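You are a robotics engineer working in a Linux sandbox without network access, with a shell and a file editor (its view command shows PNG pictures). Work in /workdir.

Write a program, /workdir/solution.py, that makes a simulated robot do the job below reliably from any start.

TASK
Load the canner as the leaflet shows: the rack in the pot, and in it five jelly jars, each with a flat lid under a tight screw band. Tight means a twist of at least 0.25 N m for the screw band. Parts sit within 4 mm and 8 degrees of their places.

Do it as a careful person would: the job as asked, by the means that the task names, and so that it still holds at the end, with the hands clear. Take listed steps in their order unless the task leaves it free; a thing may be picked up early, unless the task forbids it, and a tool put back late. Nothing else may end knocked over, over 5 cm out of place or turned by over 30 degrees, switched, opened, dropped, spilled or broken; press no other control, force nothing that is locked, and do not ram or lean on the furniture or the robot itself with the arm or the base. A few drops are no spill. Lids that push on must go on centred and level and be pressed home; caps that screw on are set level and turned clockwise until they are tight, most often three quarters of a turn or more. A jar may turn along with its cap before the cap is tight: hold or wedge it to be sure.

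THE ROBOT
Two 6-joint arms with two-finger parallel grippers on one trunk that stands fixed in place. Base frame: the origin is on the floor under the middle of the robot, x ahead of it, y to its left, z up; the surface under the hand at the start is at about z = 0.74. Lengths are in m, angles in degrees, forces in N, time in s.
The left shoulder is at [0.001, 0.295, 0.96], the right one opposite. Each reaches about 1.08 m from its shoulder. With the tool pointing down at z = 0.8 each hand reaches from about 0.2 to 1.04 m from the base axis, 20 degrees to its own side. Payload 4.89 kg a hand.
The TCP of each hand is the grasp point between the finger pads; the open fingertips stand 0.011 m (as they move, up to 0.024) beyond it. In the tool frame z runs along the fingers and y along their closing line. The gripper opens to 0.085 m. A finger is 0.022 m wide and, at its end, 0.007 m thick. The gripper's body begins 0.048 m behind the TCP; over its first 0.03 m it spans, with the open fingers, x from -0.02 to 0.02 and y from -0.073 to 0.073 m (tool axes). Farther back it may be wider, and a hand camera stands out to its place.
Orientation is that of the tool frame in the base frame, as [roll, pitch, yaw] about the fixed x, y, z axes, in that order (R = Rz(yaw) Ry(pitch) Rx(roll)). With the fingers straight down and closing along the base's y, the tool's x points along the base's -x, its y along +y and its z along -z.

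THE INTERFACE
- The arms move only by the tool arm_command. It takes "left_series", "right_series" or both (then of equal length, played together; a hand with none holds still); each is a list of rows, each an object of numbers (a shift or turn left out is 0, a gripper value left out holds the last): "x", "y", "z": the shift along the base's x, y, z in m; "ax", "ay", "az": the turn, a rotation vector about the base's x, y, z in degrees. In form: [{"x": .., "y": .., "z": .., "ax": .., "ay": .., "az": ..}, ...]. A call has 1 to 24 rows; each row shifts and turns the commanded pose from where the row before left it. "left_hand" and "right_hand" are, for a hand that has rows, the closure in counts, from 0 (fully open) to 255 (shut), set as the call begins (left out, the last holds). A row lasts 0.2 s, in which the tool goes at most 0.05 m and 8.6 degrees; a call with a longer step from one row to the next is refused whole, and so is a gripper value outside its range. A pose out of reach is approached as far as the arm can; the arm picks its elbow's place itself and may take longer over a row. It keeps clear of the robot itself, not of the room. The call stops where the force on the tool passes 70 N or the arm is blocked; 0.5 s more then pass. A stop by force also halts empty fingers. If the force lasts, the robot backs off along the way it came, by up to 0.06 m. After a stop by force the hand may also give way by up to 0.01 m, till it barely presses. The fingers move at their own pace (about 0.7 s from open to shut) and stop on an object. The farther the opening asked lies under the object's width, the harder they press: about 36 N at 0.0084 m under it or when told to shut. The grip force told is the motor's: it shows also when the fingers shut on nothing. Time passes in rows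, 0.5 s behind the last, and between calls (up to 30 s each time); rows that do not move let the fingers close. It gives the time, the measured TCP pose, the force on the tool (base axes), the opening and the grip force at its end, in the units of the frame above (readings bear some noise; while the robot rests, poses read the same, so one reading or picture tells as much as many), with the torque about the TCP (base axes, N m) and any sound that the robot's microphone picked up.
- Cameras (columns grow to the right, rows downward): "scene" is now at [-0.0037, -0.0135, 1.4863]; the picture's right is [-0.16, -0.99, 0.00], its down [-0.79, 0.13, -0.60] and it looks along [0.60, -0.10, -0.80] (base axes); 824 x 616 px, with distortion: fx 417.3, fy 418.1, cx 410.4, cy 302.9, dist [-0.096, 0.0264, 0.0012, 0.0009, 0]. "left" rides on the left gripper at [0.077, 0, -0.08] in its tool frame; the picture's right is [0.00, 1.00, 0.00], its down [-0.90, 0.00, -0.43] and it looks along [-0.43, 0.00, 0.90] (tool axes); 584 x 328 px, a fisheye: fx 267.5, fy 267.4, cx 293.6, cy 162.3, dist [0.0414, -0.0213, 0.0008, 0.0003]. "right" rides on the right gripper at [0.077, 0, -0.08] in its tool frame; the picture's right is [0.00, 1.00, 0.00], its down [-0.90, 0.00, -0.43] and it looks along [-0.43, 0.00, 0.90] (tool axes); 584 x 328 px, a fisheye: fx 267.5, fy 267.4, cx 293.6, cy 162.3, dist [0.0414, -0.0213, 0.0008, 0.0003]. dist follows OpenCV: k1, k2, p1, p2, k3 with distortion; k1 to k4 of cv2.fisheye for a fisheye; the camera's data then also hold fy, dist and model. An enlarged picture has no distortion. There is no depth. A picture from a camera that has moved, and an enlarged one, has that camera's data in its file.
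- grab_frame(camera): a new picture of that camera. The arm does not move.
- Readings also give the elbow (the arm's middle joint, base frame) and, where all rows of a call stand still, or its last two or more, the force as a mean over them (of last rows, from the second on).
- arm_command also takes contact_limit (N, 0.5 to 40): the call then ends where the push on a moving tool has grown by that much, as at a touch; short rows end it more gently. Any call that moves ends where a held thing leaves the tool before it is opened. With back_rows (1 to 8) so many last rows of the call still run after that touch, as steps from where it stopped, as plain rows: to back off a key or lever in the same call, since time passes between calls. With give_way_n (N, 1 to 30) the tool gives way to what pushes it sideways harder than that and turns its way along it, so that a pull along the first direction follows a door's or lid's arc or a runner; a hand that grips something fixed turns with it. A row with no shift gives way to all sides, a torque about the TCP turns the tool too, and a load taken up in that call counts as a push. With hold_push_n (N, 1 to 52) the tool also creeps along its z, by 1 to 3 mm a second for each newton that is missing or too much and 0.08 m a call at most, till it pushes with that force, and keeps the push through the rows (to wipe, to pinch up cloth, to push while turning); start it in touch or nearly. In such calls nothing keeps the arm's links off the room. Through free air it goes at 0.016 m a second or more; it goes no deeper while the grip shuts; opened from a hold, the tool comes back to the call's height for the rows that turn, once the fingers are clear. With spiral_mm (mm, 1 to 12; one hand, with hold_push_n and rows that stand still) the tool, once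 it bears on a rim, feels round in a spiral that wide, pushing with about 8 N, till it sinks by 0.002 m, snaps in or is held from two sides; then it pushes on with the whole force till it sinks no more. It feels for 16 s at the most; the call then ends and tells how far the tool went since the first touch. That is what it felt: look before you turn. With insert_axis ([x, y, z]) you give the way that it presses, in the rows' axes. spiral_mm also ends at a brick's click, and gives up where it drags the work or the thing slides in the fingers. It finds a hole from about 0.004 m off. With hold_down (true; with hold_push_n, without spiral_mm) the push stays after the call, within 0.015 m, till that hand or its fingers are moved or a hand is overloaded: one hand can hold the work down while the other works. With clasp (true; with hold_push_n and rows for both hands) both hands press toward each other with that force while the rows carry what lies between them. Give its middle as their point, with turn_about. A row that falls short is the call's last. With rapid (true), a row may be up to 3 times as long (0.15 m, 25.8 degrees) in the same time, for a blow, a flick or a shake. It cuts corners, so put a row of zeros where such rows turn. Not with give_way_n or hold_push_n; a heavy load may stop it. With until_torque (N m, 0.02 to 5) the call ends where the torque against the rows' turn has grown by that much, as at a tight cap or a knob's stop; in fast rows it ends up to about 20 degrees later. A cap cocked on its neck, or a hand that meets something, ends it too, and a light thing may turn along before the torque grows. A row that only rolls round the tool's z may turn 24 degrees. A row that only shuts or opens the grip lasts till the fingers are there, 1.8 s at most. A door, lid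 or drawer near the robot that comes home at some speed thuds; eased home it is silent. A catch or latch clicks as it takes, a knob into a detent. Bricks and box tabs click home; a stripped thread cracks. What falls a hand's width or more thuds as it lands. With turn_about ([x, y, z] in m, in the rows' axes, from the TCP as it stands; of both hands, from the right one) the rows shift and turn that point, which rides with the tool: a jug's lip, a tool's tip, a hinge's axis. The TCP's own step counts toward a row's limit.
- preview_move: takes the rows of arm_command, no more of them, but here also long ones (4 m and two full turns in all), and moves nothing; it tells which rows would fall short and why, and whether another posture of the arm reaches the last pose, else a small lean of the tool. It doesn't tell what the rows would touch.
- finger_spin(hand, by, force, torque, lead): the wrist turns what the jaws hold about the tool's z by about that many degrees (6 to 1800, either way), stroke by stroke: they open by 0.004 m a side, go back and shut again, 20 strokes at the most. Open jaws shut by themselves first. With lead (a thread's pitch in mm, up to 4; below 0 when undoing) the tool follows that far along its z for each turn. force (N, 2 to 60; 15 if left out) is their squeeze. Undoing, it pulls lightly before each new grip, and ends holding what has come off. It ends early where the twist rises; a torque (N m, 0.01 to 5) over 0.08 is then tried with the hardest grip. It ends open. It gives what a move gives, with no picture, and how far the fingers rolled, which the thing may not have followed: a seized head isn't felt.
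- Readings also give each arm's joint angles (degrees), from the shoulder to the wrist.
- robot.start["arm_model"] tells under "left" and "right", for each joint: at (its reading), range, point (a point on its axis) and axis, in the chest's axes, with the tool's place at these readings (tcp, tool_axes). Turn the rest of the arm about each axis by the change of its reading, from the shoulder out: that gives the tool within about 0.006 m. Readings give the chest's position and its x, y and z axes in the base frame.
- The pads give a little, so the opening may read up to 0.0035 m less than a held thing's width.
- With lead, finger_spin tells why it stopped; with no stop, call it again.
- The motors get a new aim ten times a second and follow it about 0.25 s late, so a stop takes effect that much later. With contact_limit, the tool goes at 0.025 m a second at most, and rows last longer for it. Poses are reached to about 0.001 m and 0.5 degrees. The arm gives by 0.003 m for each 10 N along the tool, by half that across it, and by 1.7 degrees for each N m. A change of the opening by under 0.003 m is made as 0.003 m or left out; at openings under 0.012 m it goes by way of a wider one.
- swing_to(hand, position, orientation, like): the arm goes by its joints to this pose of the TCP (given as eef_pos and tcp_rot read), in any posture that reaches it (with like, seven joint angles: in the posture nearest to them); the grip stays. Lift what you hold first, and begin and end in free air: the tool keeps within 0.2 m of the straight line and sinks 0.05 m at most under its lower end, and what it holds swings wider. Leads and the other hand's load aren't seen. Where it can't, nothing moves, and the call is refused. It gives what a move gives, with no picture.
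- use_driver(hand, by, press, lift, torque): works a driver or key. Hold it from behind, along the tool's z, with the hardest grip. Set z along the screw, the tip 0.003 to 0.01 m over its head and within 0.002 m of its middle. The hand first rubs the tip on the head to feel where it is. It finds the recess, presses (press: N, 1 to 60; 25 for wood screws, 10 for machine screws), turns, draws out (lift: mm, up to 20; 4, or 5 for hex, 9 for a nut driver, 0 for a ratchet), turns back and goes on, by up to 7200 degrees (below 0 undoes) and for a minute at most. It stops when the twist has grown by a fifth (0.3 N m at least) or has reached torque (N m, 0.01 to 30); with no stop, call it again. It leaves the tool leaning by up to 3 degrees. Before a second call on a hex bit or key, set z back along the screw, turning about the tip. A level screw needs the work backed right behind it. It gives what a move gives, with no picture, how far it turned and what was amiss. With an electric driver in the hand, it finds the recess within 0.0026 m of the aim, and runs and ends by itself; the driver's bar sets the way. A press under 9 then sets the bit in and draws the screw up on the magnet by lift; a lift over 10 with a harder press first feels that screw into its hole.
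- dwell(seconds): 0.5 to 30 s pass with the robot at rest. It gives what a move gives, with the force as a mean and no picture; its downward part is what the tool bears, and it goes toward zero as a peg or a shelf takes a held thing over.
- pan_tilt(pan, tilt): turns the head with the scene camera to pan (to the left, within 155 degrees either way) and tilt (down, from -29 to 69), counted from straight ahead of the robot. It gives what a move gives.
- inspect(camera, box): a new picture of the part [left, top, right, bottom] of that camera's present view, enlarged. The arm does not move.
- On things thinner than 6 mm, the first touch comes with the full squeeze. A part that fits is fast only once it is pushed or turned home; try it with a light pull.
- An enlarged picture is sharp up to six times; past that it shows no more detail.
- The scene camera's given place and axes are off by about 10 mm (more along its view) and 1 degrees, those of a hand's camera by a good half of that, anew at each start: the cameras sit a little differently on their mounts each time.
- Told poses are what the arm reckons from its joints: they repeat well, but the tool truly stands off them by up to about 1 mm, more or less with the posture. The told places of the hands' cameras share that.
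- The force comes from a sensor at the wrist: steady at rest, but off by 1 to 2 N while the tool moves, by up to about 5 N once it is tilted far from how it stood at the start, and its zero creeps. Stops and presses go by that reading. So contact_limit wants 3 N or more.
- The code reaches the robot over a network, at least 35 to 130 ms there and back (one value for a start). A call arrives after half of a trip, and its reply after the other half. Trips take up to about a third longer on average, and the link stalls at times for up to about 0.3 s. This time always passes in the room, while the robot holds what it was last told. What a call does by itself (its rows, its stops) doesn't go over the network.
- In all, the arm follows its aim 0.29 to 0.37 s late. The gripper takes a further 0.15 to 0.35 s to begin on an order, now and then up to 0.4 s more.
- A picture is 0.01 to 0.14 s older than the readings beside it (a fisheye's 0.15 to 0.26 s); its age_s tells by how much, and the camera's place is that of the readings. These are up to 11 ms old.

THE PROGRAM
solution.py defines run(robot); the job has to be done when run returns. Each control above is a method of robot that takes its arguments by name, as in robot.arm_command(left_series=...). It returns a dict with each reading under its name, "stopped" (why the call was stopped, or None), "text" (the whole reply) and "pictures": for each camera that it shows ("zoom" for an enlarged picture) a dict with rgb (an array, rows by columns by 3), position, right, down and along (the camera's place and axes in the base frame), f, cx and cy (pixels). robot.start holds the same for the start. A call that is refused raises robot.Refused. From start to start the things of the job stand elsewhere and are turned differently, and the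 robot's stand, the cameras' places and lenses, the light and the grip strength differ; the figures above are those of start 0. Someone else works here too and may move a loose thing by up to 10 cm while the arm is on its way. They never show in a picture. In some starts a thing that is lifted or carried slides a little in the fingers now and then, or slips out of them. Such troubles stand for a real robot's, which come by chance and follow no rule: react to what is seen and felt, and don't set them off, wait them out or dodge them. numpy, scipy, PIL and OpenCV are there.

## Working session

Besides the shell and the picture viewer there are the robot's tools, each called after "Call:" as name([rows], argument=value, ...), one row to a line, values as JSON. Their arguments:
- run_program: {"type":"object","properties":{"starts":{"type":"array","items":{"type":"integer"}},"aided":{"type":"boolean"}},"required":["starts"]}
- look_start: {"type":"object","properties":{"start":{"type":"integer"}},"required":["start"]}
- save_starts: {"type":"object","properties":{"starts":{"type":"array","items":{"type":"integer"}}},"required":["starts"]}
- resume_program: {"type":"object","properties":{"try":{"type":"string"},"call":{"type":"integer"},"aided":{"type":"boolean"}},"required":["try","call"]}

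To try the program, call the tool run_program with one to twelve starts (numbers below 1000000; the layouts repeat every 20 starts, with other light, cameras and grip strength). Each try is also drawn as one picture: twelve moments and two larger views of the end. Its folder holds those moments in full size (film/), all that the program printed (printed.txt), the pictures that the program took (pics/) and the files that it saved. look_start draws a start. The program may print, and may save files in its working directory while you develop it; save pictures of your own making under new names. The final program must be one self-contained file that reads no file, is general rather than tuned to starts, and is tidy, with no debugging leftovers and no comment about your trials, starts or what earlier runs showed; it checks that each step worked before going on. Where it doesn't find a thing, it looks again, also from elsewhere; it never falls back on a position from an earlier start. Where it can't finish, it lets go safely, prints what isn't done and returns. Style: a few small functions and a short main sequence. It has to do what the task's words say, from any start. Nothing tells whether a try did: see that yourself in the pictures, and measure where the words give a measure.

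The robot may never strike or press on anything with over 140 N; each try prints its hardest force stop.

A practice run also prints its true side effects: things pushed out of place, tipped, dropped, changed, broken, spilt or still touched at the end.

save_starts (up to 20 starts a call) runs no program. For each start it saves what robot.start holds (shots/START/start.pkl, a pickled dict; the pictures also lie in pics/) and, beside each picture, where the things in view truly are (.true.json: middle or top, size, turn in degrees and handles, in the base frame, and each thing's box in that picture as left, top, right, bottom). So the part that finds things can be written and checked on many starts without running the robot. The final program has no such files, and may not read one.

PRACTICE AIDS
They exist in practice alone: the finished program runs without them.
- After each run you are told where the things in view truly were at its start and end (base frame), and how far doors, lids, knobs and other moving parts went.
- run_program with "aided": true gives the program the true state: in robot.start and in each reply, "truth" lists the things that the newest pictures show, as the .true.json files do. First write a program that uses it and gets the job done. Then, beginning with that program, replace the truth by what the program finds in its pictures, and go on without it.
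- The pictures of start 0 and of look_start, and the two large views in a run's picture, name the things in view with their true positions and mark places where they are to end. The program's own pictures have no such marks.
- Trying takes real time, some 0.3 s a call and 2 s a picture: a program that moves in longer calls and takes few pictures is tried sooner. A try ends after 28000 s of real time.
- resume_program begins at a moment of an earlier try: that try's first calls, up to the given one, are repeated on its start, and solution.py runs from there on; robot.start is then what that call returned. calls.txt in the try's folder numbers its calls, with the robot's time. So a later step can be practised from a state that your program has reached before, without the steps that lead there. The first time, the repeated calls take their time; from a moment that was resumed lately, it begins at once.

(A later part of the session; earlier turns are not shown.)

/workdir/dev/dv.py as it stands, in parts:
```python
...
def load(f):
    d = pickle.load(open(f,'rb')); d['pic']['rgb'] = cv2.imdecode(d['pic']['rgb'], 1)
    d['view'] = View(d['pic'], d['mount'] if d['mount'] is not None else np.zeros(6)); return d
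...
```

```bash
cd /workdir/dev; cat src/d_job.py
```

```text
# ---------------------------------------------------------------- finding

def overviews(arms):
    """Pictures of the table, each from another place than the one before."""
    robot = arms[0].robot
    pan, tilt = robot.start['head pan, tilt']
    park(arms)
    for turn in (0, 25, -25):
        robot.pan_tilt(pan=pan + turn, tilt=tilt)
        yield View(robot.grab_frame(camera='scene')['pictures']['scene'])
    for arm in arms:
        for x, y in ((0.45, 0.45), (0.7, 0.45), (0.7, 0.12), (0.45, 0.12)):
            yield arm.look_from(np.array([x, y * arm.sign, 0]), 1.1)
        arm.park()


def waiting(view, kind, middle, half, pot=None):
    """Things of a kind on the table, but for those that are seen through the pot's mouth."""
    def in_pot(p):
        return pot is not None and apart(p + (view.origin - p) * (POT.z - p[2]) / (view.origin[2] - p[2]), pot) < 0.122

    return [p for p in spot(view, kind, at_height(middle, kind.z), half) if 0.28 < p[0] < 1.1 and not in_pot(p)]


def search(arms, kind, pot=None):
    """Roughly where things of that kind wait, the plainest first."""
    for view in overviews(arms):
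        found = waiting(view, kind, (0.7, 0), 0.85, pot)
        if found:
            return found
    raise Trouble(f'no {kind.name} is to be seen')


def nearest(view, kind, guess, pot=None):
    found = waiting(view, kind, guess, 0.16, pot)
    if not found:
        raise Trouble(f'the {kind.name} is not where it was')
    return min(found, key=lambda p: apart(p, guess))


def find_near(arm, view, kind, guess, pot=None):
    """A picture that shows a thing about there, and its rough place: glare may hide it in the first one."""
    for turn in (-70, 70):
        with suppress(Trouble):
            return view, nearest(view, kind, guess, pot)
        view = arm.look_from(guess, LOOK_Z, turn)
    return view, nearest(view, kind, guess, pot)


def calibrate(arm, middle):
    """Find how the hand's camera sits, from views of the rack at several turns of the wrist."""
    sightings, across = [], heading(arm.azimuth(middle) + 90)
    for z, turn, aside in ((LOOK_Z, 0, 0.06), (TRAVEL_Z, 75, 0), (TRAVEL_Z, -75, 0), (TRAVEL_Z, 0, -0.05)):
        view = arm.look_from(middle + aside * across, z, turn)
        sightings.append((view.picture, fit_rack(view, middle)))
    mount, misfit = fit_mount(sightings)
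    if misfit > 0.002:
        raise Trouble('the views of the rack do not agree')
    arm.mount = mount


class Canner:
    """What is known of the pot, of the rack in it, and of spots on the table that the fingers should shun."""

    def __init__(self):
        self.pot = self.handles = self.rack = None
        self.bumps = []

    def see_pot(self, view, guess):
        self.pot = fit_circle(view, POT, guess, window=0.015)
        self.handles = handle_bearing(view, self.pot)

    def survey(self, arm):
        """Measure the pot and the rack anew, with the handles at the picture's sides or else from another side."""
        across = (self.handles - arm.azimuth(self.pot)) % 180 - 90
        for turn in (across, across - math.copysign(70, across), across + math.copysign(70, across)):
            view = arm.look_from(self.pot, LOOK_Z, turn)
            with suppress(Trouble):
                self.see_pot(view, nearest(view, POT, self.pot))
                self.rack = fit_rack(view, at_height(self.pot, PLATE_IN_POT), self.rack and self.rack.yaw)
                return
        raise Trouble('the pot with the rack in it is not to be seen')

    def track(self, view):
        """Measure the rack anew, in a pot that has to stand where it stood."""
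        pot = fit_circle(view, POT, self.pot)
        self.rack = fit_rack(view, at_height(pot, PLATE_IN_POT), self.rack.yaw)

    def seat(self, number, kind):
        """Where the circle of a thing of that kind belongs in a ring."""
        return at_height(seats(self.rack.centre, self.rack.yaw)[number], GRIPS[kind.name].seated)

    def obstacles(self):
        handles = [self.pot + side * 0.125 * heading(self.handles) for side in (-1, 1)]
        return [(*self.pot[:2], -1, POT_RADIUS, POT.z), *((*h[:2], -1, 0.04, POT.z) for h in handles)]

    def obstacles_inside(self, number):
        others = np.delete(seats(self.rack.centre, self.rack.yaw), number, axis=0)
        return [(*self.pot[:2], 0.1205, POT_RADIUS, POT.z), (*self.rack.centre[:2], -1, 0.014, KNOB_TOP),
                *((*other[:2], -1, 0.03, POT.z) for other in others)]


# ---------------------------------------------------------------- handling

def retry(step, arms, *args, again=None):
    """Do a step; if it fails, take the hands away and begin anew, with `again` if that is given."""
    for tries_left in reversed(range(5)):
        try:
            return step(arms, *args)
        except Trouble as trouble:
            NOTE('trouble', step.__name__, trouble)
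            if not tries_left:
                raise
            print(f'Trying again: {trouble}.')
            park(arms)
            step = again or step


def holds(arm, grip):
    return arm.reading('width') > grip.squeeze + 0.0012 and arm.reading('gripper_force') > 1


def hover(centre, grip, stance):
    """The TCP with the fingertips a little above the thing."""
    return tcp_for(centre, grip, stance) + (grip.top - grip.rise + 0.014) * UP


def grasp(arm, kind, centre, stance):
    """Go down round the thing and shut the jaws on it."""
    grip = GRIPS[kind.name]
    arm.go(hover(centre, grip, stance), stance=stance, opening=grip.opening)
    if arm.touch(tcp_for(centre, grip, stance)) > 0.003:
        raise Trouble(f'the fingers met something beside the {kind.name}')
    arm.jaws(grip.squeeze)
    if not holds(arm, grip):
        arm.jaws(grip.opening)
        raise Trouble(f'the jaws missed the {kind.name}')


def carry(arm, kind, *points, **options):
    """Move with the thing in the jaws, and make sure that it is still there."""
    grip = GRIPS[kind.name]
    if not arm.move(*points, **options) and holds(arm, grip):
        arm.go(points[-1], **options)
    if not holds(arm, grip):
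        raise Trouble(f'the {kind.name} slipped out')


@contextmanager
def holding(arm, kind):
    """Lift what has been grasped and let go of it at the end: where it came from, if there is trouble."""
    grip, home, stance = GRIPS[kind.name], arm.tcp, arm.stance()
    try:
        carry(arm, kind, at_height(home, grip.travel))
        yield
    except Trouble:
        if holds(arm, grip):
            arm.rise(grip.travel)
            arm.go(at_height(home, grip.travel), stance=stance)
            arm.touch(home - 0.004 * UP)
        raise
    finally:
        arm.jaws(grip.opening)
        arm.rise()


@contextmanager
def held_by(holder, arm, kind, point, tilt, wound=0):
    """The other hand comes from the side and holds the thing, too, with its TCP at that point."""
    grip, stance = GRIPS[kind.name], (holder.azimuth(MEETING), tilt)
    back = tool_axes(*stance).apply(-0.075 * UP)
    holder.go(point + back, stance=stance, opening=WIDE_OPEN)
    holder.wind(wound)
    try:
        holder.slide(point - holder.tcp)
        holder.jaws(grip.squeeze)
        if not (holds(arm, grip) and holds(holder, grip)):
            raise Trouble(f'the hands do not both hold the {kind.name}')
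        yield
    finally:
        holder.jaws(WIDE_OPEN)
        holder.slide(back)
        holder.wind(0)
        holder.park()


def take_anew(arm, holder, kind, level, upside_down, tilt):
    """Give a thing that is level at the first tilt to the other hand, to be turned top up, and take it at the second."""
    grip, ahead = GRIPS[kind.name], holder.azimuth(MEETING)
    yaw, middle = ahead - 90 * arm.sign, MEETING - FALLEN[kind.name].thickness / 2 * UP
    giving, taking = (yaw, level + (180 - HALF_TURN) * upside_down), (yaw, tilt)
    carry(arm, kind, tcp_for(MEETING, grip, giving), stance=giving)
    with held_by(holder, arm, kind, middle - 0.012 * heading(ahead), 90, -HALF_TURN * arm.sign * upside_down):
        arm.jaws(grip.opening)
        arm.slide(arm.axes.apply(-0.04 * UP))
        arm.go(tcp_for(MEETING, grip, taking) + 0.1 * UP, stance=taking)
        holder.wind(0)
        arm.go(hover(MEETING, grip, taking) + 0.015 * UP)
        centre = MEETING
        with suppress(Trouble):
            centre = fit_circle(arm.look(zoom=True), kind, MEETING, free_height=True)
        STATE(arm, centre)
        grasp(arm, kind, centre, taking)


# ---------------------------------------------------------------- the rack

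def ring_bearing(canner, arms):
    """As in the leaflet a ring lies midway between the handles: on the far side, unless that is out of reach."""
    def all_in_reach(yaw):
        return all(any(apart(seat, arm.shoulder) < UPRIGHT_REACH for arm in arms) for seat in seats(canner.pot, yaw))

    far = (canner.handles + 180) % 180 - 90
    return far if all_in_reach(far) else far + 180


def plan_rack(arm, rack, canner, ring):
    """Stances to take the rack and to set it into the pot with a ring at that bearing."""
    grip = GRIPS['rack']
    yaw_here = arm.azimuth(rack.centre)
    aligned = yaw_here + ring - rack.yaw
    yaw_there = aligned + 72 * round((arm.azimuth(canner.pot) - aligned) / 72)
    for tilt in range(0, 25, 2):
        ends = (rack.centre, (yaw_here, tilt)), (canner.pot, (yaw_there, tilt))
        if all(arm.reaches(at_height(tcp_for(c, grip, s), grip.travel), tool_axes(*s)) for c, s in ends):
            return ends[0][1], ends[1][1]
    raise Trouble('the rack is out of reach')


def load_rack(arms, canner):
    grip = GRIPS['rack']
    pot = search(arms, POT)[0]
    guess = search(arms, RACK, pot)[0]
    arm, _ = share_out(arms, pot, guess)
    rack = fit_rack(*find_near(arm, arm.look_from(guess, LOOK_Z), RACK, guess, pot))
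    calibrate(arm, rack.centre)
    canner.see_pot(*find_near(arm, arm.look_from(pot, LOOK_Z), POT, pot))
    ring = ring_bearing(canner, arms)
    for _ in range(4):
        taking, _ = plan_rack(arm, rack, canner, ring)
        arm.go(at_height(tcp_for(rack.centre, grip, taking), TRAVEL_Z), stance=taking, opening=grip.opening)
        before = rack.centre
        rack = fit_rack(*find_near(arm, arm.look(), RACK, before, pot))
        if apart(rack.centre, before) < 0.005:
            break
    taking, setting = plan_rack(arm, rack, canner, ring)
    grasp(arm, RACK, rack.centre, taking)
    with holding(arm, RACK):
        goal = tcp_for(at_height(canner.pot, grip.seated), grip, setting)
        carry(arm, RACK, at_height(goal, grip.travel), stance=setting)
        if arm.touch(goal + (grip.entry - 0.005) * UP) > 0.003:
            raise Trouble('the rack met the rim')
        carry(arm, RACK, goal + 0.02 * UP)
        arm.touch(goal - 0.004 * UP)


def calibrate_others(arms, canner):
    """Find how the camera sits on a hand that has not seen the rack yet."""
    for arm in arms:
        if not arm.mount.any():
            park(arms)
            calibrate(arm, at_height(canner.pot, PLATE_IN_POT))


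def centre_rack(arms, canner):
    """See that the rack sits in the middle of the pot and in line with its handles; else move it by its knob."""
    grip, (arm, _) = GRIPS['rack'], share_out(arms, canner.pot)
    for _ in range(4):
        canner.survey(arm)
        askew = (canner.rack.yaw - canner.handles + 90 + 18) % 36 - 18
        NOTE('rack off', canner.rack.centre - canner.pot, askew)
        if apart(canner.rack.centre, canner.pot) < grip.slack and abs(askew) < 3:
            return
        stance = arm.azimuth(canner.pot), 0
        arm.go(at_height(canner.rack.centre, TRAVEL_Z), stance=stance, opening=grip.opening)
        grasp(arm, RACK, canner.rack.centre, stance)
        goal = arm.tcp + at_height(canner.pot - canner.rack.centre, 0)
        for _ in range(3):
            arm.move(goal, stance=(stance[0] - askew, 0), pace=0.002)
        arm.jaws(grip.opening)
    raise Trouble('the rack does not stay in the middle of the pot')


# ---------------------------------------------------------------- jars, lids and bands

def surroundings(view, kind, centre, canner):
    """What stands round a thing that is to be picked up; the leaflet stands behind the lids."""
    tubes = canner.obstacles() + [(*bump[:2], -1, 0.016, LID.z) for bump in canner.bumps]
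    tubes += [(centre[0] + 1.08, centre[1], -1, 1.0, 1.05)] if kind is LID else []
    for other in (JAR, LID, BAND) if view else ():
        tubes += [(*p[:2], -1, 0.03, other.z + GRIPS[other.name].top)
                  for p in waiting(view, other, centre, 0.16, canner.pot) if apart(p, centre) > 0.04]
    return tubes


def go_above(arm, grip, centre, stance):
    arm.rise()
    arm.go(at_height(tcp_for(centre, grip, stance), TRAVEL_Z), stance=stance, opening=grip.opening)


def approach(arm, kind, centre, canner, number):
    """Go close above a thing that waits about there; its exact place and the stances to take and to set it."""
    grip, upright = GRIPS[kind.name], kind if kind is JAR else kind._replace(plain=0.75)

    def plan(view):
        return plan_carry(arm, grip, centre, surroundings(view, kind, centre, canner),
                          canner.seat(number, kind), canner.obstacles_inside(number))

    taking, _ = plan(None)
    for _ in range(3):
        go_above(arm, grip, centre, taking)
        view, centre = find_near(arm, arm.look(), kind, centre, canner.pot)
        taking, setting = plan(view)
        NOTE('plan', kind.name, number, centre, np.round(taking), np.round(setting))
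        if apart(tcp_for(centre, grip, taking), arm.tcp) > 0.03 or abs(taking[0] - arm.stance()[0]) > 15:
            go_above(arm, grip, centre, taking)
        arm.go(hover(centre, grip, taking) + 0.015 * UP, stance=taking)
        with suppress(Trouble):
            centre = fit_circle(arm.look(zoom=True), upright, centre)
            canner.bumps += [centre] if kind is LID else []  # its peg stays there
            return centre, taking, setting
    raise Trouble(f'the {kind.name} does not stay in its place')


def find_fallen(arm, kind, guesses):
    """The centre and the axis of the first thing that is truly there, and whether it lies upside down."""
    fallen = FALLEN[kind.name]
    for guess in guesses:
        views = [arm.look_from(guess, 0.87, turn, zoom=True) for turn in (-50, 50)]
        top, underside = (fit_leaning(views, edges, guess) for edges in (fallen.top, fallen.underside))
        upside_down = top[0] < fallen.ratio * underside[0]
        support, centre, axis = underside if upside_down else top
        NOTE('fallen', guess, '%.2f %.2f' % (top[0], underside[0]), centre, 'lean %.0f' % math.degrees(math.acos(axis[2])), upside_down)
        if support > 0.68:
            return centre, UP if axis[2] > 0.99 else axis, upside_down
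    raise Trouble(f'the {kind.name} is not to be found')


def approach_fallen(arm, holder, kind, near, canner, number):
    """The same for a lid or a band that lies askew or upside down near there, and the step that puts it right."""
    grip, seat, inside = GRIPS[kind.name], canner.seat(number, kind), canner.obstacles_inside(number)
    view, any_face = arm.look_from(near, LOOK_Z), kind._replace(z=BAND.z, tints=[FALLEN[kind.name].tint])
    guesses = sorted(waiting(view, any_face, near, 0.16, canner.pot)[:4], key=lambda p: apart(p, near))
    centre, axis, upside_down = find_fallen(arm, kind, guesses)
    centre, around = centre + at_height(0.018 * axis, -0.0012), surroundings(view, kind, centre, canner)
    taking, _ = plan_carry(arm, grip, centre, around, centre, around, axis)
    setting, _ = plan_carry(arm, grip, seat, inside, seat, inside)
    NOTE('plan fallen', np.round(taking), np.round(setting))
    canner.bumps += [centre + 0.036 * heading(taking[0] + side) for side in (-90, 90)]  # a second try comes from elsewhere
    level = taking[1] + math.degrees(math.asin(axis @ heading(taking[0])))
    go_above(arm, grip, centre, taking)
    return centre, taking, setting, lambda: take_anew(arm, holder, kind, level, upside_down, setting[1])


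def round_knob(start, end, knob, z):
    """Waypoints at that height that keep a hanging jar off the rack's knob."""
    start, end, knob = (at_height(p, z) for p in (start, end, knob))
    closest = min(np.linspace(start, end, 50), key=lambda p: apart(p, knob))
    if apart(closest, knob) > 0.06 or z >= HIGH_Z:
        return [end]
    side = heading(bearing(end - start) + 90)
    return [knob + math.copysign(0.08, side @ (closest - knob)) * side, end]


def seen_in_place(view, kind, canner, number):
    """Where a thing of that kind truly is in a ring; for a band, where the lid shows through it."""
    shown = JAR if kind is JAR else LID
    centre = fit_circle(view, shown, canner.seat(number, shown))
    NOTE('banded', kind.name, edge_support(view, BAND_ROUND_LID, centre[None], 0))
    if kind is not shown and edge_support(view, BAND_ROUND_LID, centre[None], 0) < 0.55:
        raise Trouble('there is no band on the lid')
    return at_height(centre, GRIPS[kind.name].seated)


def set_down(arm, kind, canner, number, stance):
    """Bring the held thing into its ring or onto its jar, feeling about if it bears on an edge; where it belongs."""
    grip, target = GRIPS[kind.name], canner.seat(number, kind)
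    offset = target - tcp_for(target, grip, stance)
    carry(arm, kind, *round_knob(arm.tcp, target - offset, canner.rack.centre, grip.travel), stance=stance)
    close_up = arm.look(zoom=True)
    held = fit_circle(close_up, kind, arm.tcp + offset - 0.002 * UP, free_height=True) - arm.tcp
    NOTE('in hand', np.round((held - offset) * 1000, 1))
    if kind is JAR or kind is CAPPED:
        canner.track(arm.look())
        target = canner.seat(number, kind)
    else:
        target = at_height(seen_in_place(close_up, JAR if kind is LID else LID, canner, number), grip.seated)
    goal, home = target - held, max(0.4 * grip.entry, 0.0035)
    carry(arm, kind, goal + (grip.entry + 0.005) * UP)
    arm.touch(goal - 0.006 * UP, grip.push, pace=0.003)
    NOTE('left', np.round((arm.tcp - goal) * 1000, 1))
    if arm.tcp[2] > goal[2] + home:
        arm.send([STILL] * 2, hold_push_n=10, spiral_mm=3, insert_axis=[0, 0, -1])
        NOTE('spiral', np.round((arm.tcp - goal) * 1000, 1))
    if arm.tcp[2] > goal[2] + home:
        raise Trouble(f'the {kind.name} does not go into its place')
    return target


def settle(arm, kind, canner, number, centre, taking, setting, meanwhile=None):
    """Take the thing at centre to its ring, and set it anew till it is seen to sit well."""
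    for _ in range(3):
        grasp(arm, kind, centre, taking)
        with holding(arm, kind):
            if meanwhile:
                meanwhile()
            target = set_down(arm, kind, canner, number, setting)
        centre, taking, meanwhile = seen_in_place(arm.look(zoom=True), kind, canner, number), setting, None
        NOTE('placed', np.round((centre - target) * 1000, 1))
        STATE(arm, centre)
        if apart(centre, target) < GRIPS[kind.name].slack:
            return
    raise Trouble(f'the {kind.name} does not stay in its place')


def resettle(arm, kind, canner, number, meanwhile=None):
    """Lift a thing that is at its ring already, and set it down again."""
    grip, seat, inside = GRIPS[kind.name], canner.seat(number, kind), canner.obstacles_inside(number)
    stance, _ = plan_carry(arm, grip, seat, inside, seat, inside)
    NOTE('plan', kind.name, number, np.round(stance))
    go_above(arm, grip, seat, stance)
    centre = seen_in_place(arm.look(zoom=True), kind, canner, number)
    settle(arm, kind, canner, number, centre, stance, stance, meanwhile)


def place(arms, kind, canner, number, stock):
    """Fetch a thing for a ring from the next place in stock; if it is lost on the way, its place is looked at last."""
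    stock += [] if stock else search(arms, kind, canner.pot)
    guess = stock.pop(0)
    arm, holder = share_out(arms, canner.seat(number, kind), guess)
    try:
        centre, *plan = approach(arm, kind, guess, canner, number)
    except Trouble:
        if kind is JAR:
            raise
        centre, *plan = approach_fallen(arm, holder, kind, guess, canner, number)
    stock.append(centre)
    settle(arm, kind, canner, number, centre, *plan)
    stock.pop()


def place_again(arms, kind, canner, number, stock):
    """After a mishap, see first how the canner stands and whether the thing has come to its ring all the same."""
    arm, _ = share_out(arms, canner.seat(number, kind))
    canner.survey(arm)
    view = arm.look_from(canner.seat(number, kind), TRAVEL_Z, zoom=True)
    try:
        seen_in_place(view, kind, canner, number)
    except Trouble:
        return place(arms, kind, canner, number, stock)
    if kind is not BAND:
        resettle(arm, kind, canner, number)


# ---------------------------------------------------------------- screwing

def press(arm, push, unloaded):
    """Bring the downward push to that force, offsetting how the wrist gives outward under it."""
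    plane = arm.azimuth(arm.tcp)
    per_newton = np.append(-0.000085 * heading(plane) - 0.00045 * UP, 0.03 * heading(plane + 90))
    for _ in range(3):
        missing = push - arm.reading('force')[2] + unloaded
        if abs(missing) < 4 or not arm.send([per_newton * missing]):
            break


def run_down(arm, canner, number):
    """Turn a band down its thread with the fingertips on its top; round it they have no room to turn."""
    view = arm.look_from(canner.seat(number, BAND), TRAVEL_Z, STROKE / 2, zoom=True)
    seated = at_height(seen_in_place(view, BAND, canner, number), SEATED_TCP)
    wound = arm.azimuth(seated) + STROKE / 2
    for slack in (0.001, 0.001, 0.0015, 0.002):
        arm.go(seated + 0.012 * UP, stance=(wound, 0), opening=SCREW_OPENING)
        unloaded = arm.reading('force')[2]
        height = arm.touch(seated - 0.003 * UP) - 0.003
        turn = np.clip(360 * height / THREAD_PITCH + 60, 60, STROKE)
        press(arm, RUNNING_PUSH, unloaded)
        arm.roll(-turn, 20, THREAD_PITCH)
        is_down = turn < STROKE and arm.tcp[2] < SEATED_TCP + slack
        NOTE('height', round(height * 1000, 1), 'left', round((arm.tcp[2] - SEATED_TCP) * 1000, 1), 'twist', arm.reading('wrist_torque')[2])
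        press(arm, 0, unloaded)
        arm.rise(SEATED_TCP + 0.015)
        STATE(arm, seated)
        if is_down:
            return
        arm.roll(wound - arm.stance()[0], 22)
    raise Trouble('a band does not run down its thread')


def turn_tight(arm):
    """Turn the held band clockwise till it resists, and on by as much as the wrist then sprang back."""
    degree, axis = -np.append(THREAD_PITCH / 360 * UP, UP), at_height(MEETING - arm.tcp, 0).tolist()
    unloaded = arm.reading('wrist_torque')[2]
    arm.send([2 * degree] * 24, until_torque=TIGHT, turn_about=axis)
    NOTE('twist', arm.reply['stopped'], arm.reading('wrist_torque'))
    if 'torque' not in (arm.reply['stopped'] or ''):
        raise Trouble('a band does not take the twist')
    for _ in range(3):
        missing = TIGHT - arm.reading('wrist_torque')[2] + unloaded
        if missing < 0.04:
            break
        arm.send([DEGREES_PER_NM * missing * degree], turn_about=axis)
        NOTE('top up', arm.reading('wrist_torque')[2] - unloaded)
    STATE(arm, MEETING)


def twist(arm, holder):
    """Bring the jar to the other hand, which holds its body while the band is turned tight."""
    grip = GRIPS[CAPPED.name]
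    stance = arm.azimuth(MEETING) - 110 * arm.sign, arm.stance()[1]
    carry(arm, CAPPED, tcp_for(MEETING, grip, stance), stance=stance)
    with held_by(holder, arm, CAPPED, MEETING - 0.046 * UP - 0.004 * heading(holder.azimuth(MEETING)), HOLDER_TILT):
        turn_tight(arm)


def screw_on(arms, canner, number):
    arm, holder = share_out(arms, canner.seat(number, BAND))
    run_down(arm, canner, number)
    resettle(arm, CAPPED, canner, number, meanwhile=lambda: twist(arm, holder))


def screw_on_again(arms, canner, number):
    canner.survey(share_out(arms, canner.pot)[0])
    screw_on(arms, canner, number)


# ---------------------------------------------------------------- the job

def put_rack(arms, canner):
    for step in (load_rack, calibrate_others, centre_rack):
        retry(step, arms, canner)


def put_five(kind, arms, canner):
    stock = []
    for number in range(5):
        retry(place, arms, kind, canner, number, stock, again=place_again)


def tighten_bands(arms, canner):
    for number in range(5):
        retry(screw_on, arms, canner, number, again=screw_on_again)


def run(robot):
    arms, canner = (Arm(robot, 'left'), Arm(robot, 'right')), Canner()
    steps = [('rack into the pot', put_rack),
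             ('jars into the rack', partial(put_five, JAR)),
             ('lids onto the jars', partial(put_five, LID)),
             ('bands onto the lids', partial(put_five, BAND)),
             ('bands tight', tighten_bands),
             ('rack checked', partial(retry, centre_rack))]
    try:
        while steps:
            steps[0][1](arms, canner)
            print('Done:', steps.pop(0)[0])
    except Trouble as trouble:
        print(f'Stopped: {trouble}. Not done:', ', '.join(name for name, _ in steps))
    for arm in arms:
        with suppress(Trouble):
            arm.park()
```

```bash
cd /workdir; cat dev/m1.py; cat dev/clean.py; ls runs | tail -20; for s in 60 72 75; do echo == $s; cat runs/031_start$s/printed.txt; done; ls runs/031_start75/pics | head -20; sed -n 105,160p runs/031_start75/calls.txt | cut -c1-160
```

```text
import sys,glob,cv2,numpy as np,json,os
run,a,b=sys.argv[1],int(sys.argv[2]),int(sys.argv[3]); H=int(sys.argv[4]) if len(sys.argv)>4 else 230
ims=[]
for f in sorted(glob.glob('../runs/'+run+'/pics/*.png')):
    n=int(os.path.basename(f).split('_')[0])
    if a<=n<=b:
        im=cv2.imread(f); im=cv2.resize(im,(int(H*im.shape[1]/im.shape[0]),H),interpolation=cv2.INTER_AREA)
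        p=json.load(open(f[:-4]+'.json'))['position']
        cv2.putText(im,'%d %.2f %.2f %.2f'%(n,*p),(3,14),0,0.45,(255,255,0),1); ims.append(im)
rows=[];cur=[]
for im in ims:
    if sum(i.shape[1] for i in cur)+im.shape[1]>1700: rows.append(cur);cur=[]
    cur.append(im)
rows.append(cur)
W=max(sum(i.shape[1] for i in r) for r in rows)
cv2.imwrite('/tmp/m.png',np.vstack([np.pad(np.hstack(r),((0,0),(0,W-sum(i.shape[1] for i in r)),(0,0))) for r in rows]))
import re
s=''.join(open('/workdir/dev/src/'+f).read() for f in ('a_head.py','b_vision.py','c_arm.py','d_job.py'))
s='\n'.join(l for l in s.split('\n') if not re.match(r'\s*(NOTE\(|STATE\(|(SC|SUP|FIT)(\[:\])?=)',l))
s=s.replace('> LIMIT','> 1')
assert not re.search(r'NOTE|STATE|\bSC\b|\bSUP\b|\bFIT\b|LIMIT',s)
open('/workdir/solution.py','w').write(s)
print(len(s.split('\n')), max(map(len,s.split('\n'))))
030_start48
030_start49
030_start51
030_start52
030_start53
030_start56
030_start58
030_start59
031_start60
031_start61
031_start63
031_start65
031_start67
031_start68
031_start70
031_start72
031_start74
031_start75
031_start77
031_start79
== 60
Done: rack into the pot
Done: jars into the rack
Trying again: the lid does not stay in its place.
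Trying again: the lid is not to be found.
Done: lids onto the jars
Done: bands onto the lids
Done: bands tight
Done: rack checked
== 72
Trying again: the views of the rack do not agree.
Done: rack into the pot
Done: jars into the rack
Done: lids onto the jars
Done: bands onto the lids
Done: bands tight
Done: rack checked
== 75
Done: rack into the pot
Trying again: the jar slipped out.
Trying again: the jaws missed the jar.
Trying again: the jar does not show where it should be.
Trying again: the jaws missed the jar.
Done: jars into the rack
Done: lids onto the jars
Done: bands onto the lids
Done: bands tight
Done: rack checked
000_left.json
000_left.png
000_right.json
000_right.png
000_scene.json
000_scene.png
005_scene.json
005_scene.png
007_scene.json
007_scene.png
009_left.json
009_left.png
011_left.json
011_left.png
014_left.json
014_left.png
016_left.json
016_left.png
019_left.json
019_left.png
105 160.3 s inspect
106 164.5 s arm_command
107 164.6 s inspect
108 168.5 s arm_command
109 171.5 s arm_command
110 171.6 s grab_frame
111 173.3 s arm_command
112 173.3 s inspect
113 177.6 s arm_command
114 177.6 s inspect
115 179.1 s arm_command
116 181.3 s arm_command
117 182.6 s arm_command
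118 184.0 s arm_command
119 185.5 s arm_command
120 189.1 s arm_command
121 192.1 s arm_command
122 192.2 s grab_frame
123 193.8 s arm_command
124 193.8 s inspect
125 198.1 s arm_command
126 198.1 s grab_frame
127 199.5 s arm_command
128 199.6 s inspect
129 200.8 s arm_command
130 203.2 s arm_command
131 204.7 s arm_command
132 206.2 s arm_command
133 209.8 s arm_command
134 209.9 s inspect
135 210.9 s grab_frame
136 212.2 s arm_command
137 215.6 s arm_command
138 216.8 s arm_command
139 218.2 s arm_command
140 218.3 s inspect
141 222.3 s arm_command
142 222.3 s grab_frame
143 223.7 s arm_command
144 223.8 s inspect
145 225.0 s arm_command
146 227.2 s arm_command
147 228.6 s arm_command
148 230.1 s arm_command
149 233.7 s arm_command
150 233.7 s inspect
151 234.7 s grab_frame
152 236.0 s arm_command
153 239.4 s arm_command
154 240.7 s arm_command
155 242.2 s arm_command
156 242.2 s inspect
157 245.1 s arm_command
158 245.1 s grab_frame
159 246.5 s arm_command
160 246.6 s inspect
```

```bash
cd /workdir; grep -n "pan_tilt" runs/031_start60/calls.txt; wc -l runs/031_start60/calls.txt; python3 - <<'E'
import json,glob,os
for f in sorted(glob.glob('/workdir/runs/031_start60/pics/*.json')):
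    n=int(os.path.basename(f).split('_')[0])
    if 130<n<330:
        p=json.load(open(f))['position']; print(os.path.basename(f)[:-5],*['%.2f'%x for x in p],end=' | ')
E
ls runs/031_start60; cd dev; python3 m1.py 031_start72 0 45
```

```text
3:3 5.2 s pan_tilt
5:5 6.3 s pan_tilt
56:56 80.5 s pan_tilt
139:139 196.2 s pan_tilt
288:288 382.5 s pan_tilt
613 runs/031_start60/calls.txt
131_zoom 0.43 -0.57 0.93 | 138_zoom 0.50 -0.21 1.00 | 139_right 0.50 -0.21 1.00 | 145_zoom 0.50 -0.21 1.00 | 147_right 0.52 -0.70 1.00 | 149_zoom 0.51 -0.69 0.93 | 156_zoom 0.68 -0.25 1.00 | 157_right 0.68 -0.25 1.00 | 163_zoom 0.68 -0.25 1.00 | 167_scene -0.00 -0.01 1.49 | 169_right 0.65 -0.52 1.00 | 171_zoom 0.65 -0.52 0.89 | 178_zoom 0.62 -0.10 1.00 | 183_zoom 0.62 -0.11 1.00 | 190_zoom 0.62 -0.10 1.00 | 195_zoom 0.62 -0.11 1.00 | 202_zoom 0.62 -0.10 1.00 | 207_zoom 0.62 -0.11 1.00 | 211_right 0.54 -0.12 1.08 | 213_zoom 0.62 -0.13 1.00 | 215_zoom 0.62 -0.13 1.00 | 221_zoom 0.62 -0.13 1.00 | 227_zoom 0.62 -0.13 1.00 | 233_zoom 0.62 -0.13 1.00 | 239_zoom 0.62 -0.13 1.00 | 241_right 0.67 -0.50 1.00 | 243_zoom 0.66 -0.50 0.89 | 250_zoom 0.60 -0.10 1.00 | 255_zoom 0.60 -0.10 1.00 | 257_right 0.62 -0.34 1.00 | 259_zoom 0.62 -0.34 0.89 | 266_zoom 0.48 -0.05 1.00 | 271_zoom 0.48 -0.05 1.00 | 274_left 0.24 0.30 1.00 | 277_left 0.27 0.39 1.08 | 279_left 0.29 0.25 1.08 | 281_left 0.23 0.32 1.08 | 283_zoom 0.36 0.31 0.95 | 286_zoom 0.35 0.19 0.95 | 291_right 0.54 -0.12 1.08 | 293_zoom 0.48 -0.18 1.00 | 295_right 0.55 -0.44 1.00 | 297_zoom 0.54 -0.44 0.89 | 304_zoom 0.49 -0.19 1.00 | 309_zoom 0.49 -0.19 1.00 | 311_right 0.65 -0.57 1.00 | 313_zoom 0.64 -0.57 0.89 | 319_zoom 0.66 -0.26 1.00 | 325_zoom 0.66 -0.26 1.00 | 328_scene -0.00 -0.01 1.49 | calls.txt
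film
film.png
pics
printed.txt
solution.py
```

View /tmp/m.png

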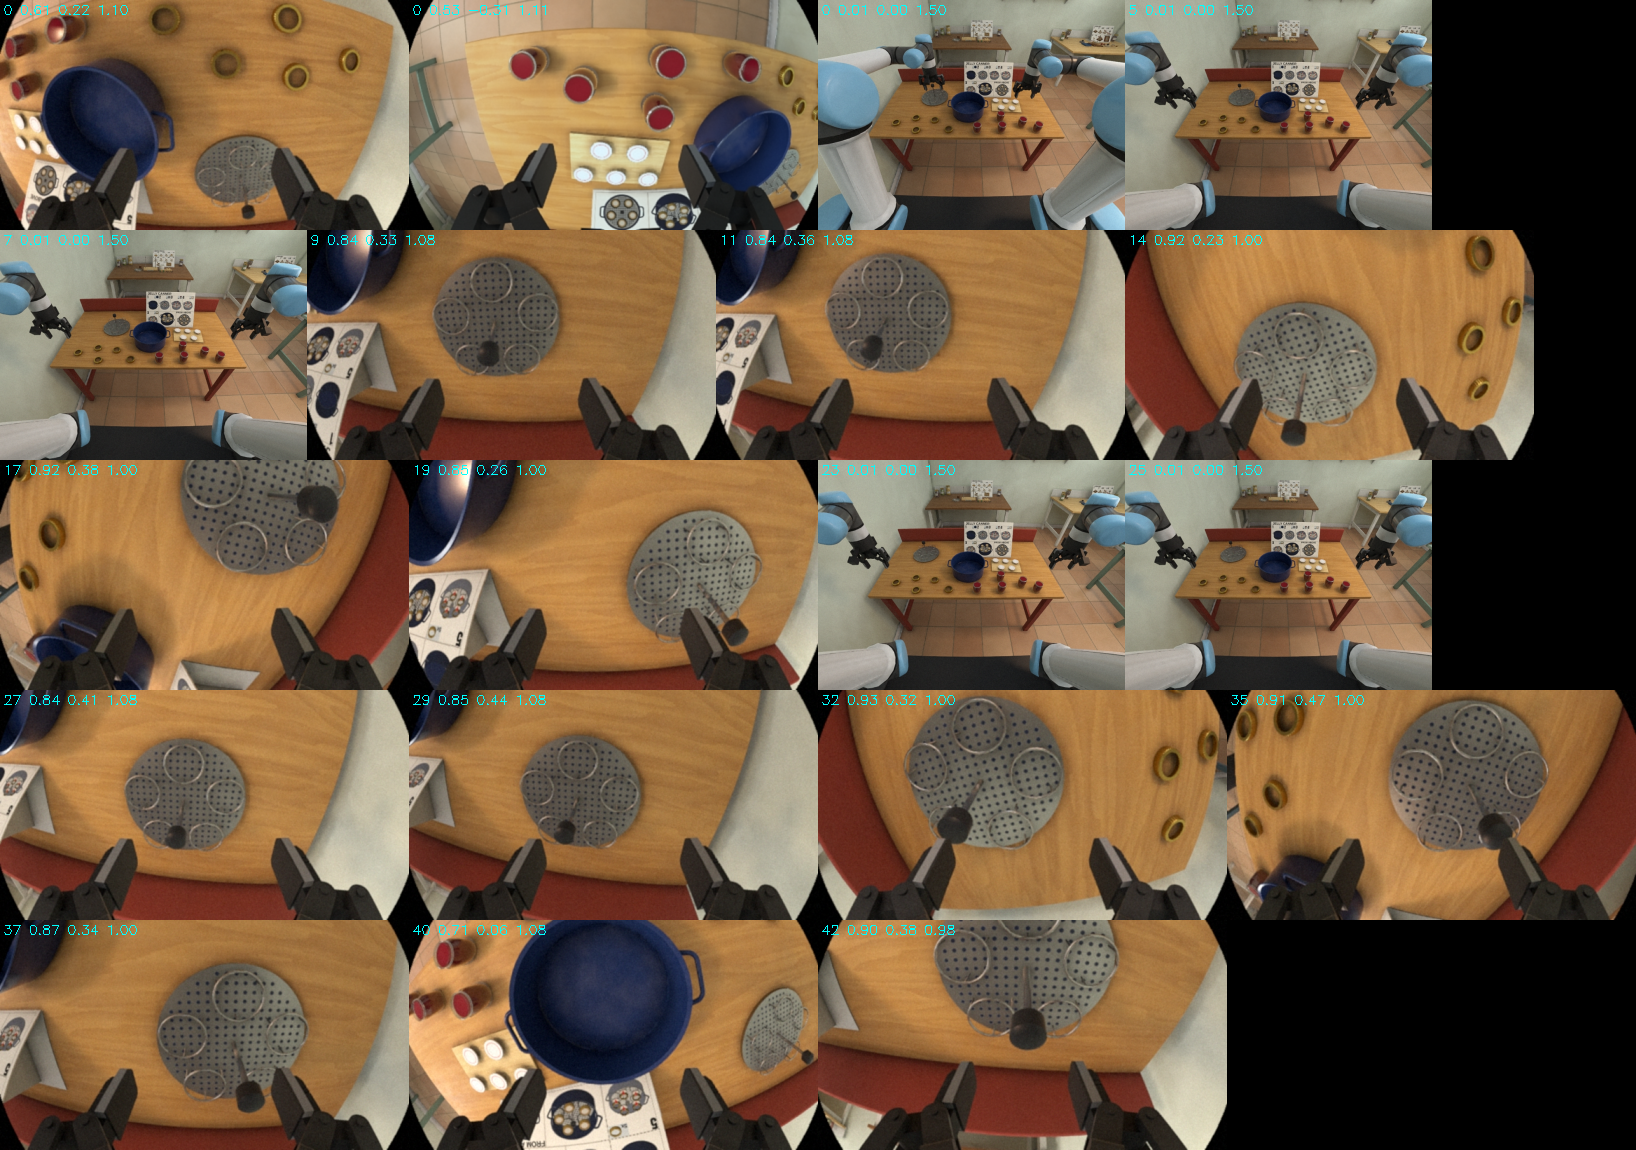

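```bash
cd /workdir/dev; python3 m1.py 031_start60 165 243 300; cp /tmp/m.png /tmp/m2.png; python3 m1.py 031_start60 270 312 260
```

```text
(no output)
```

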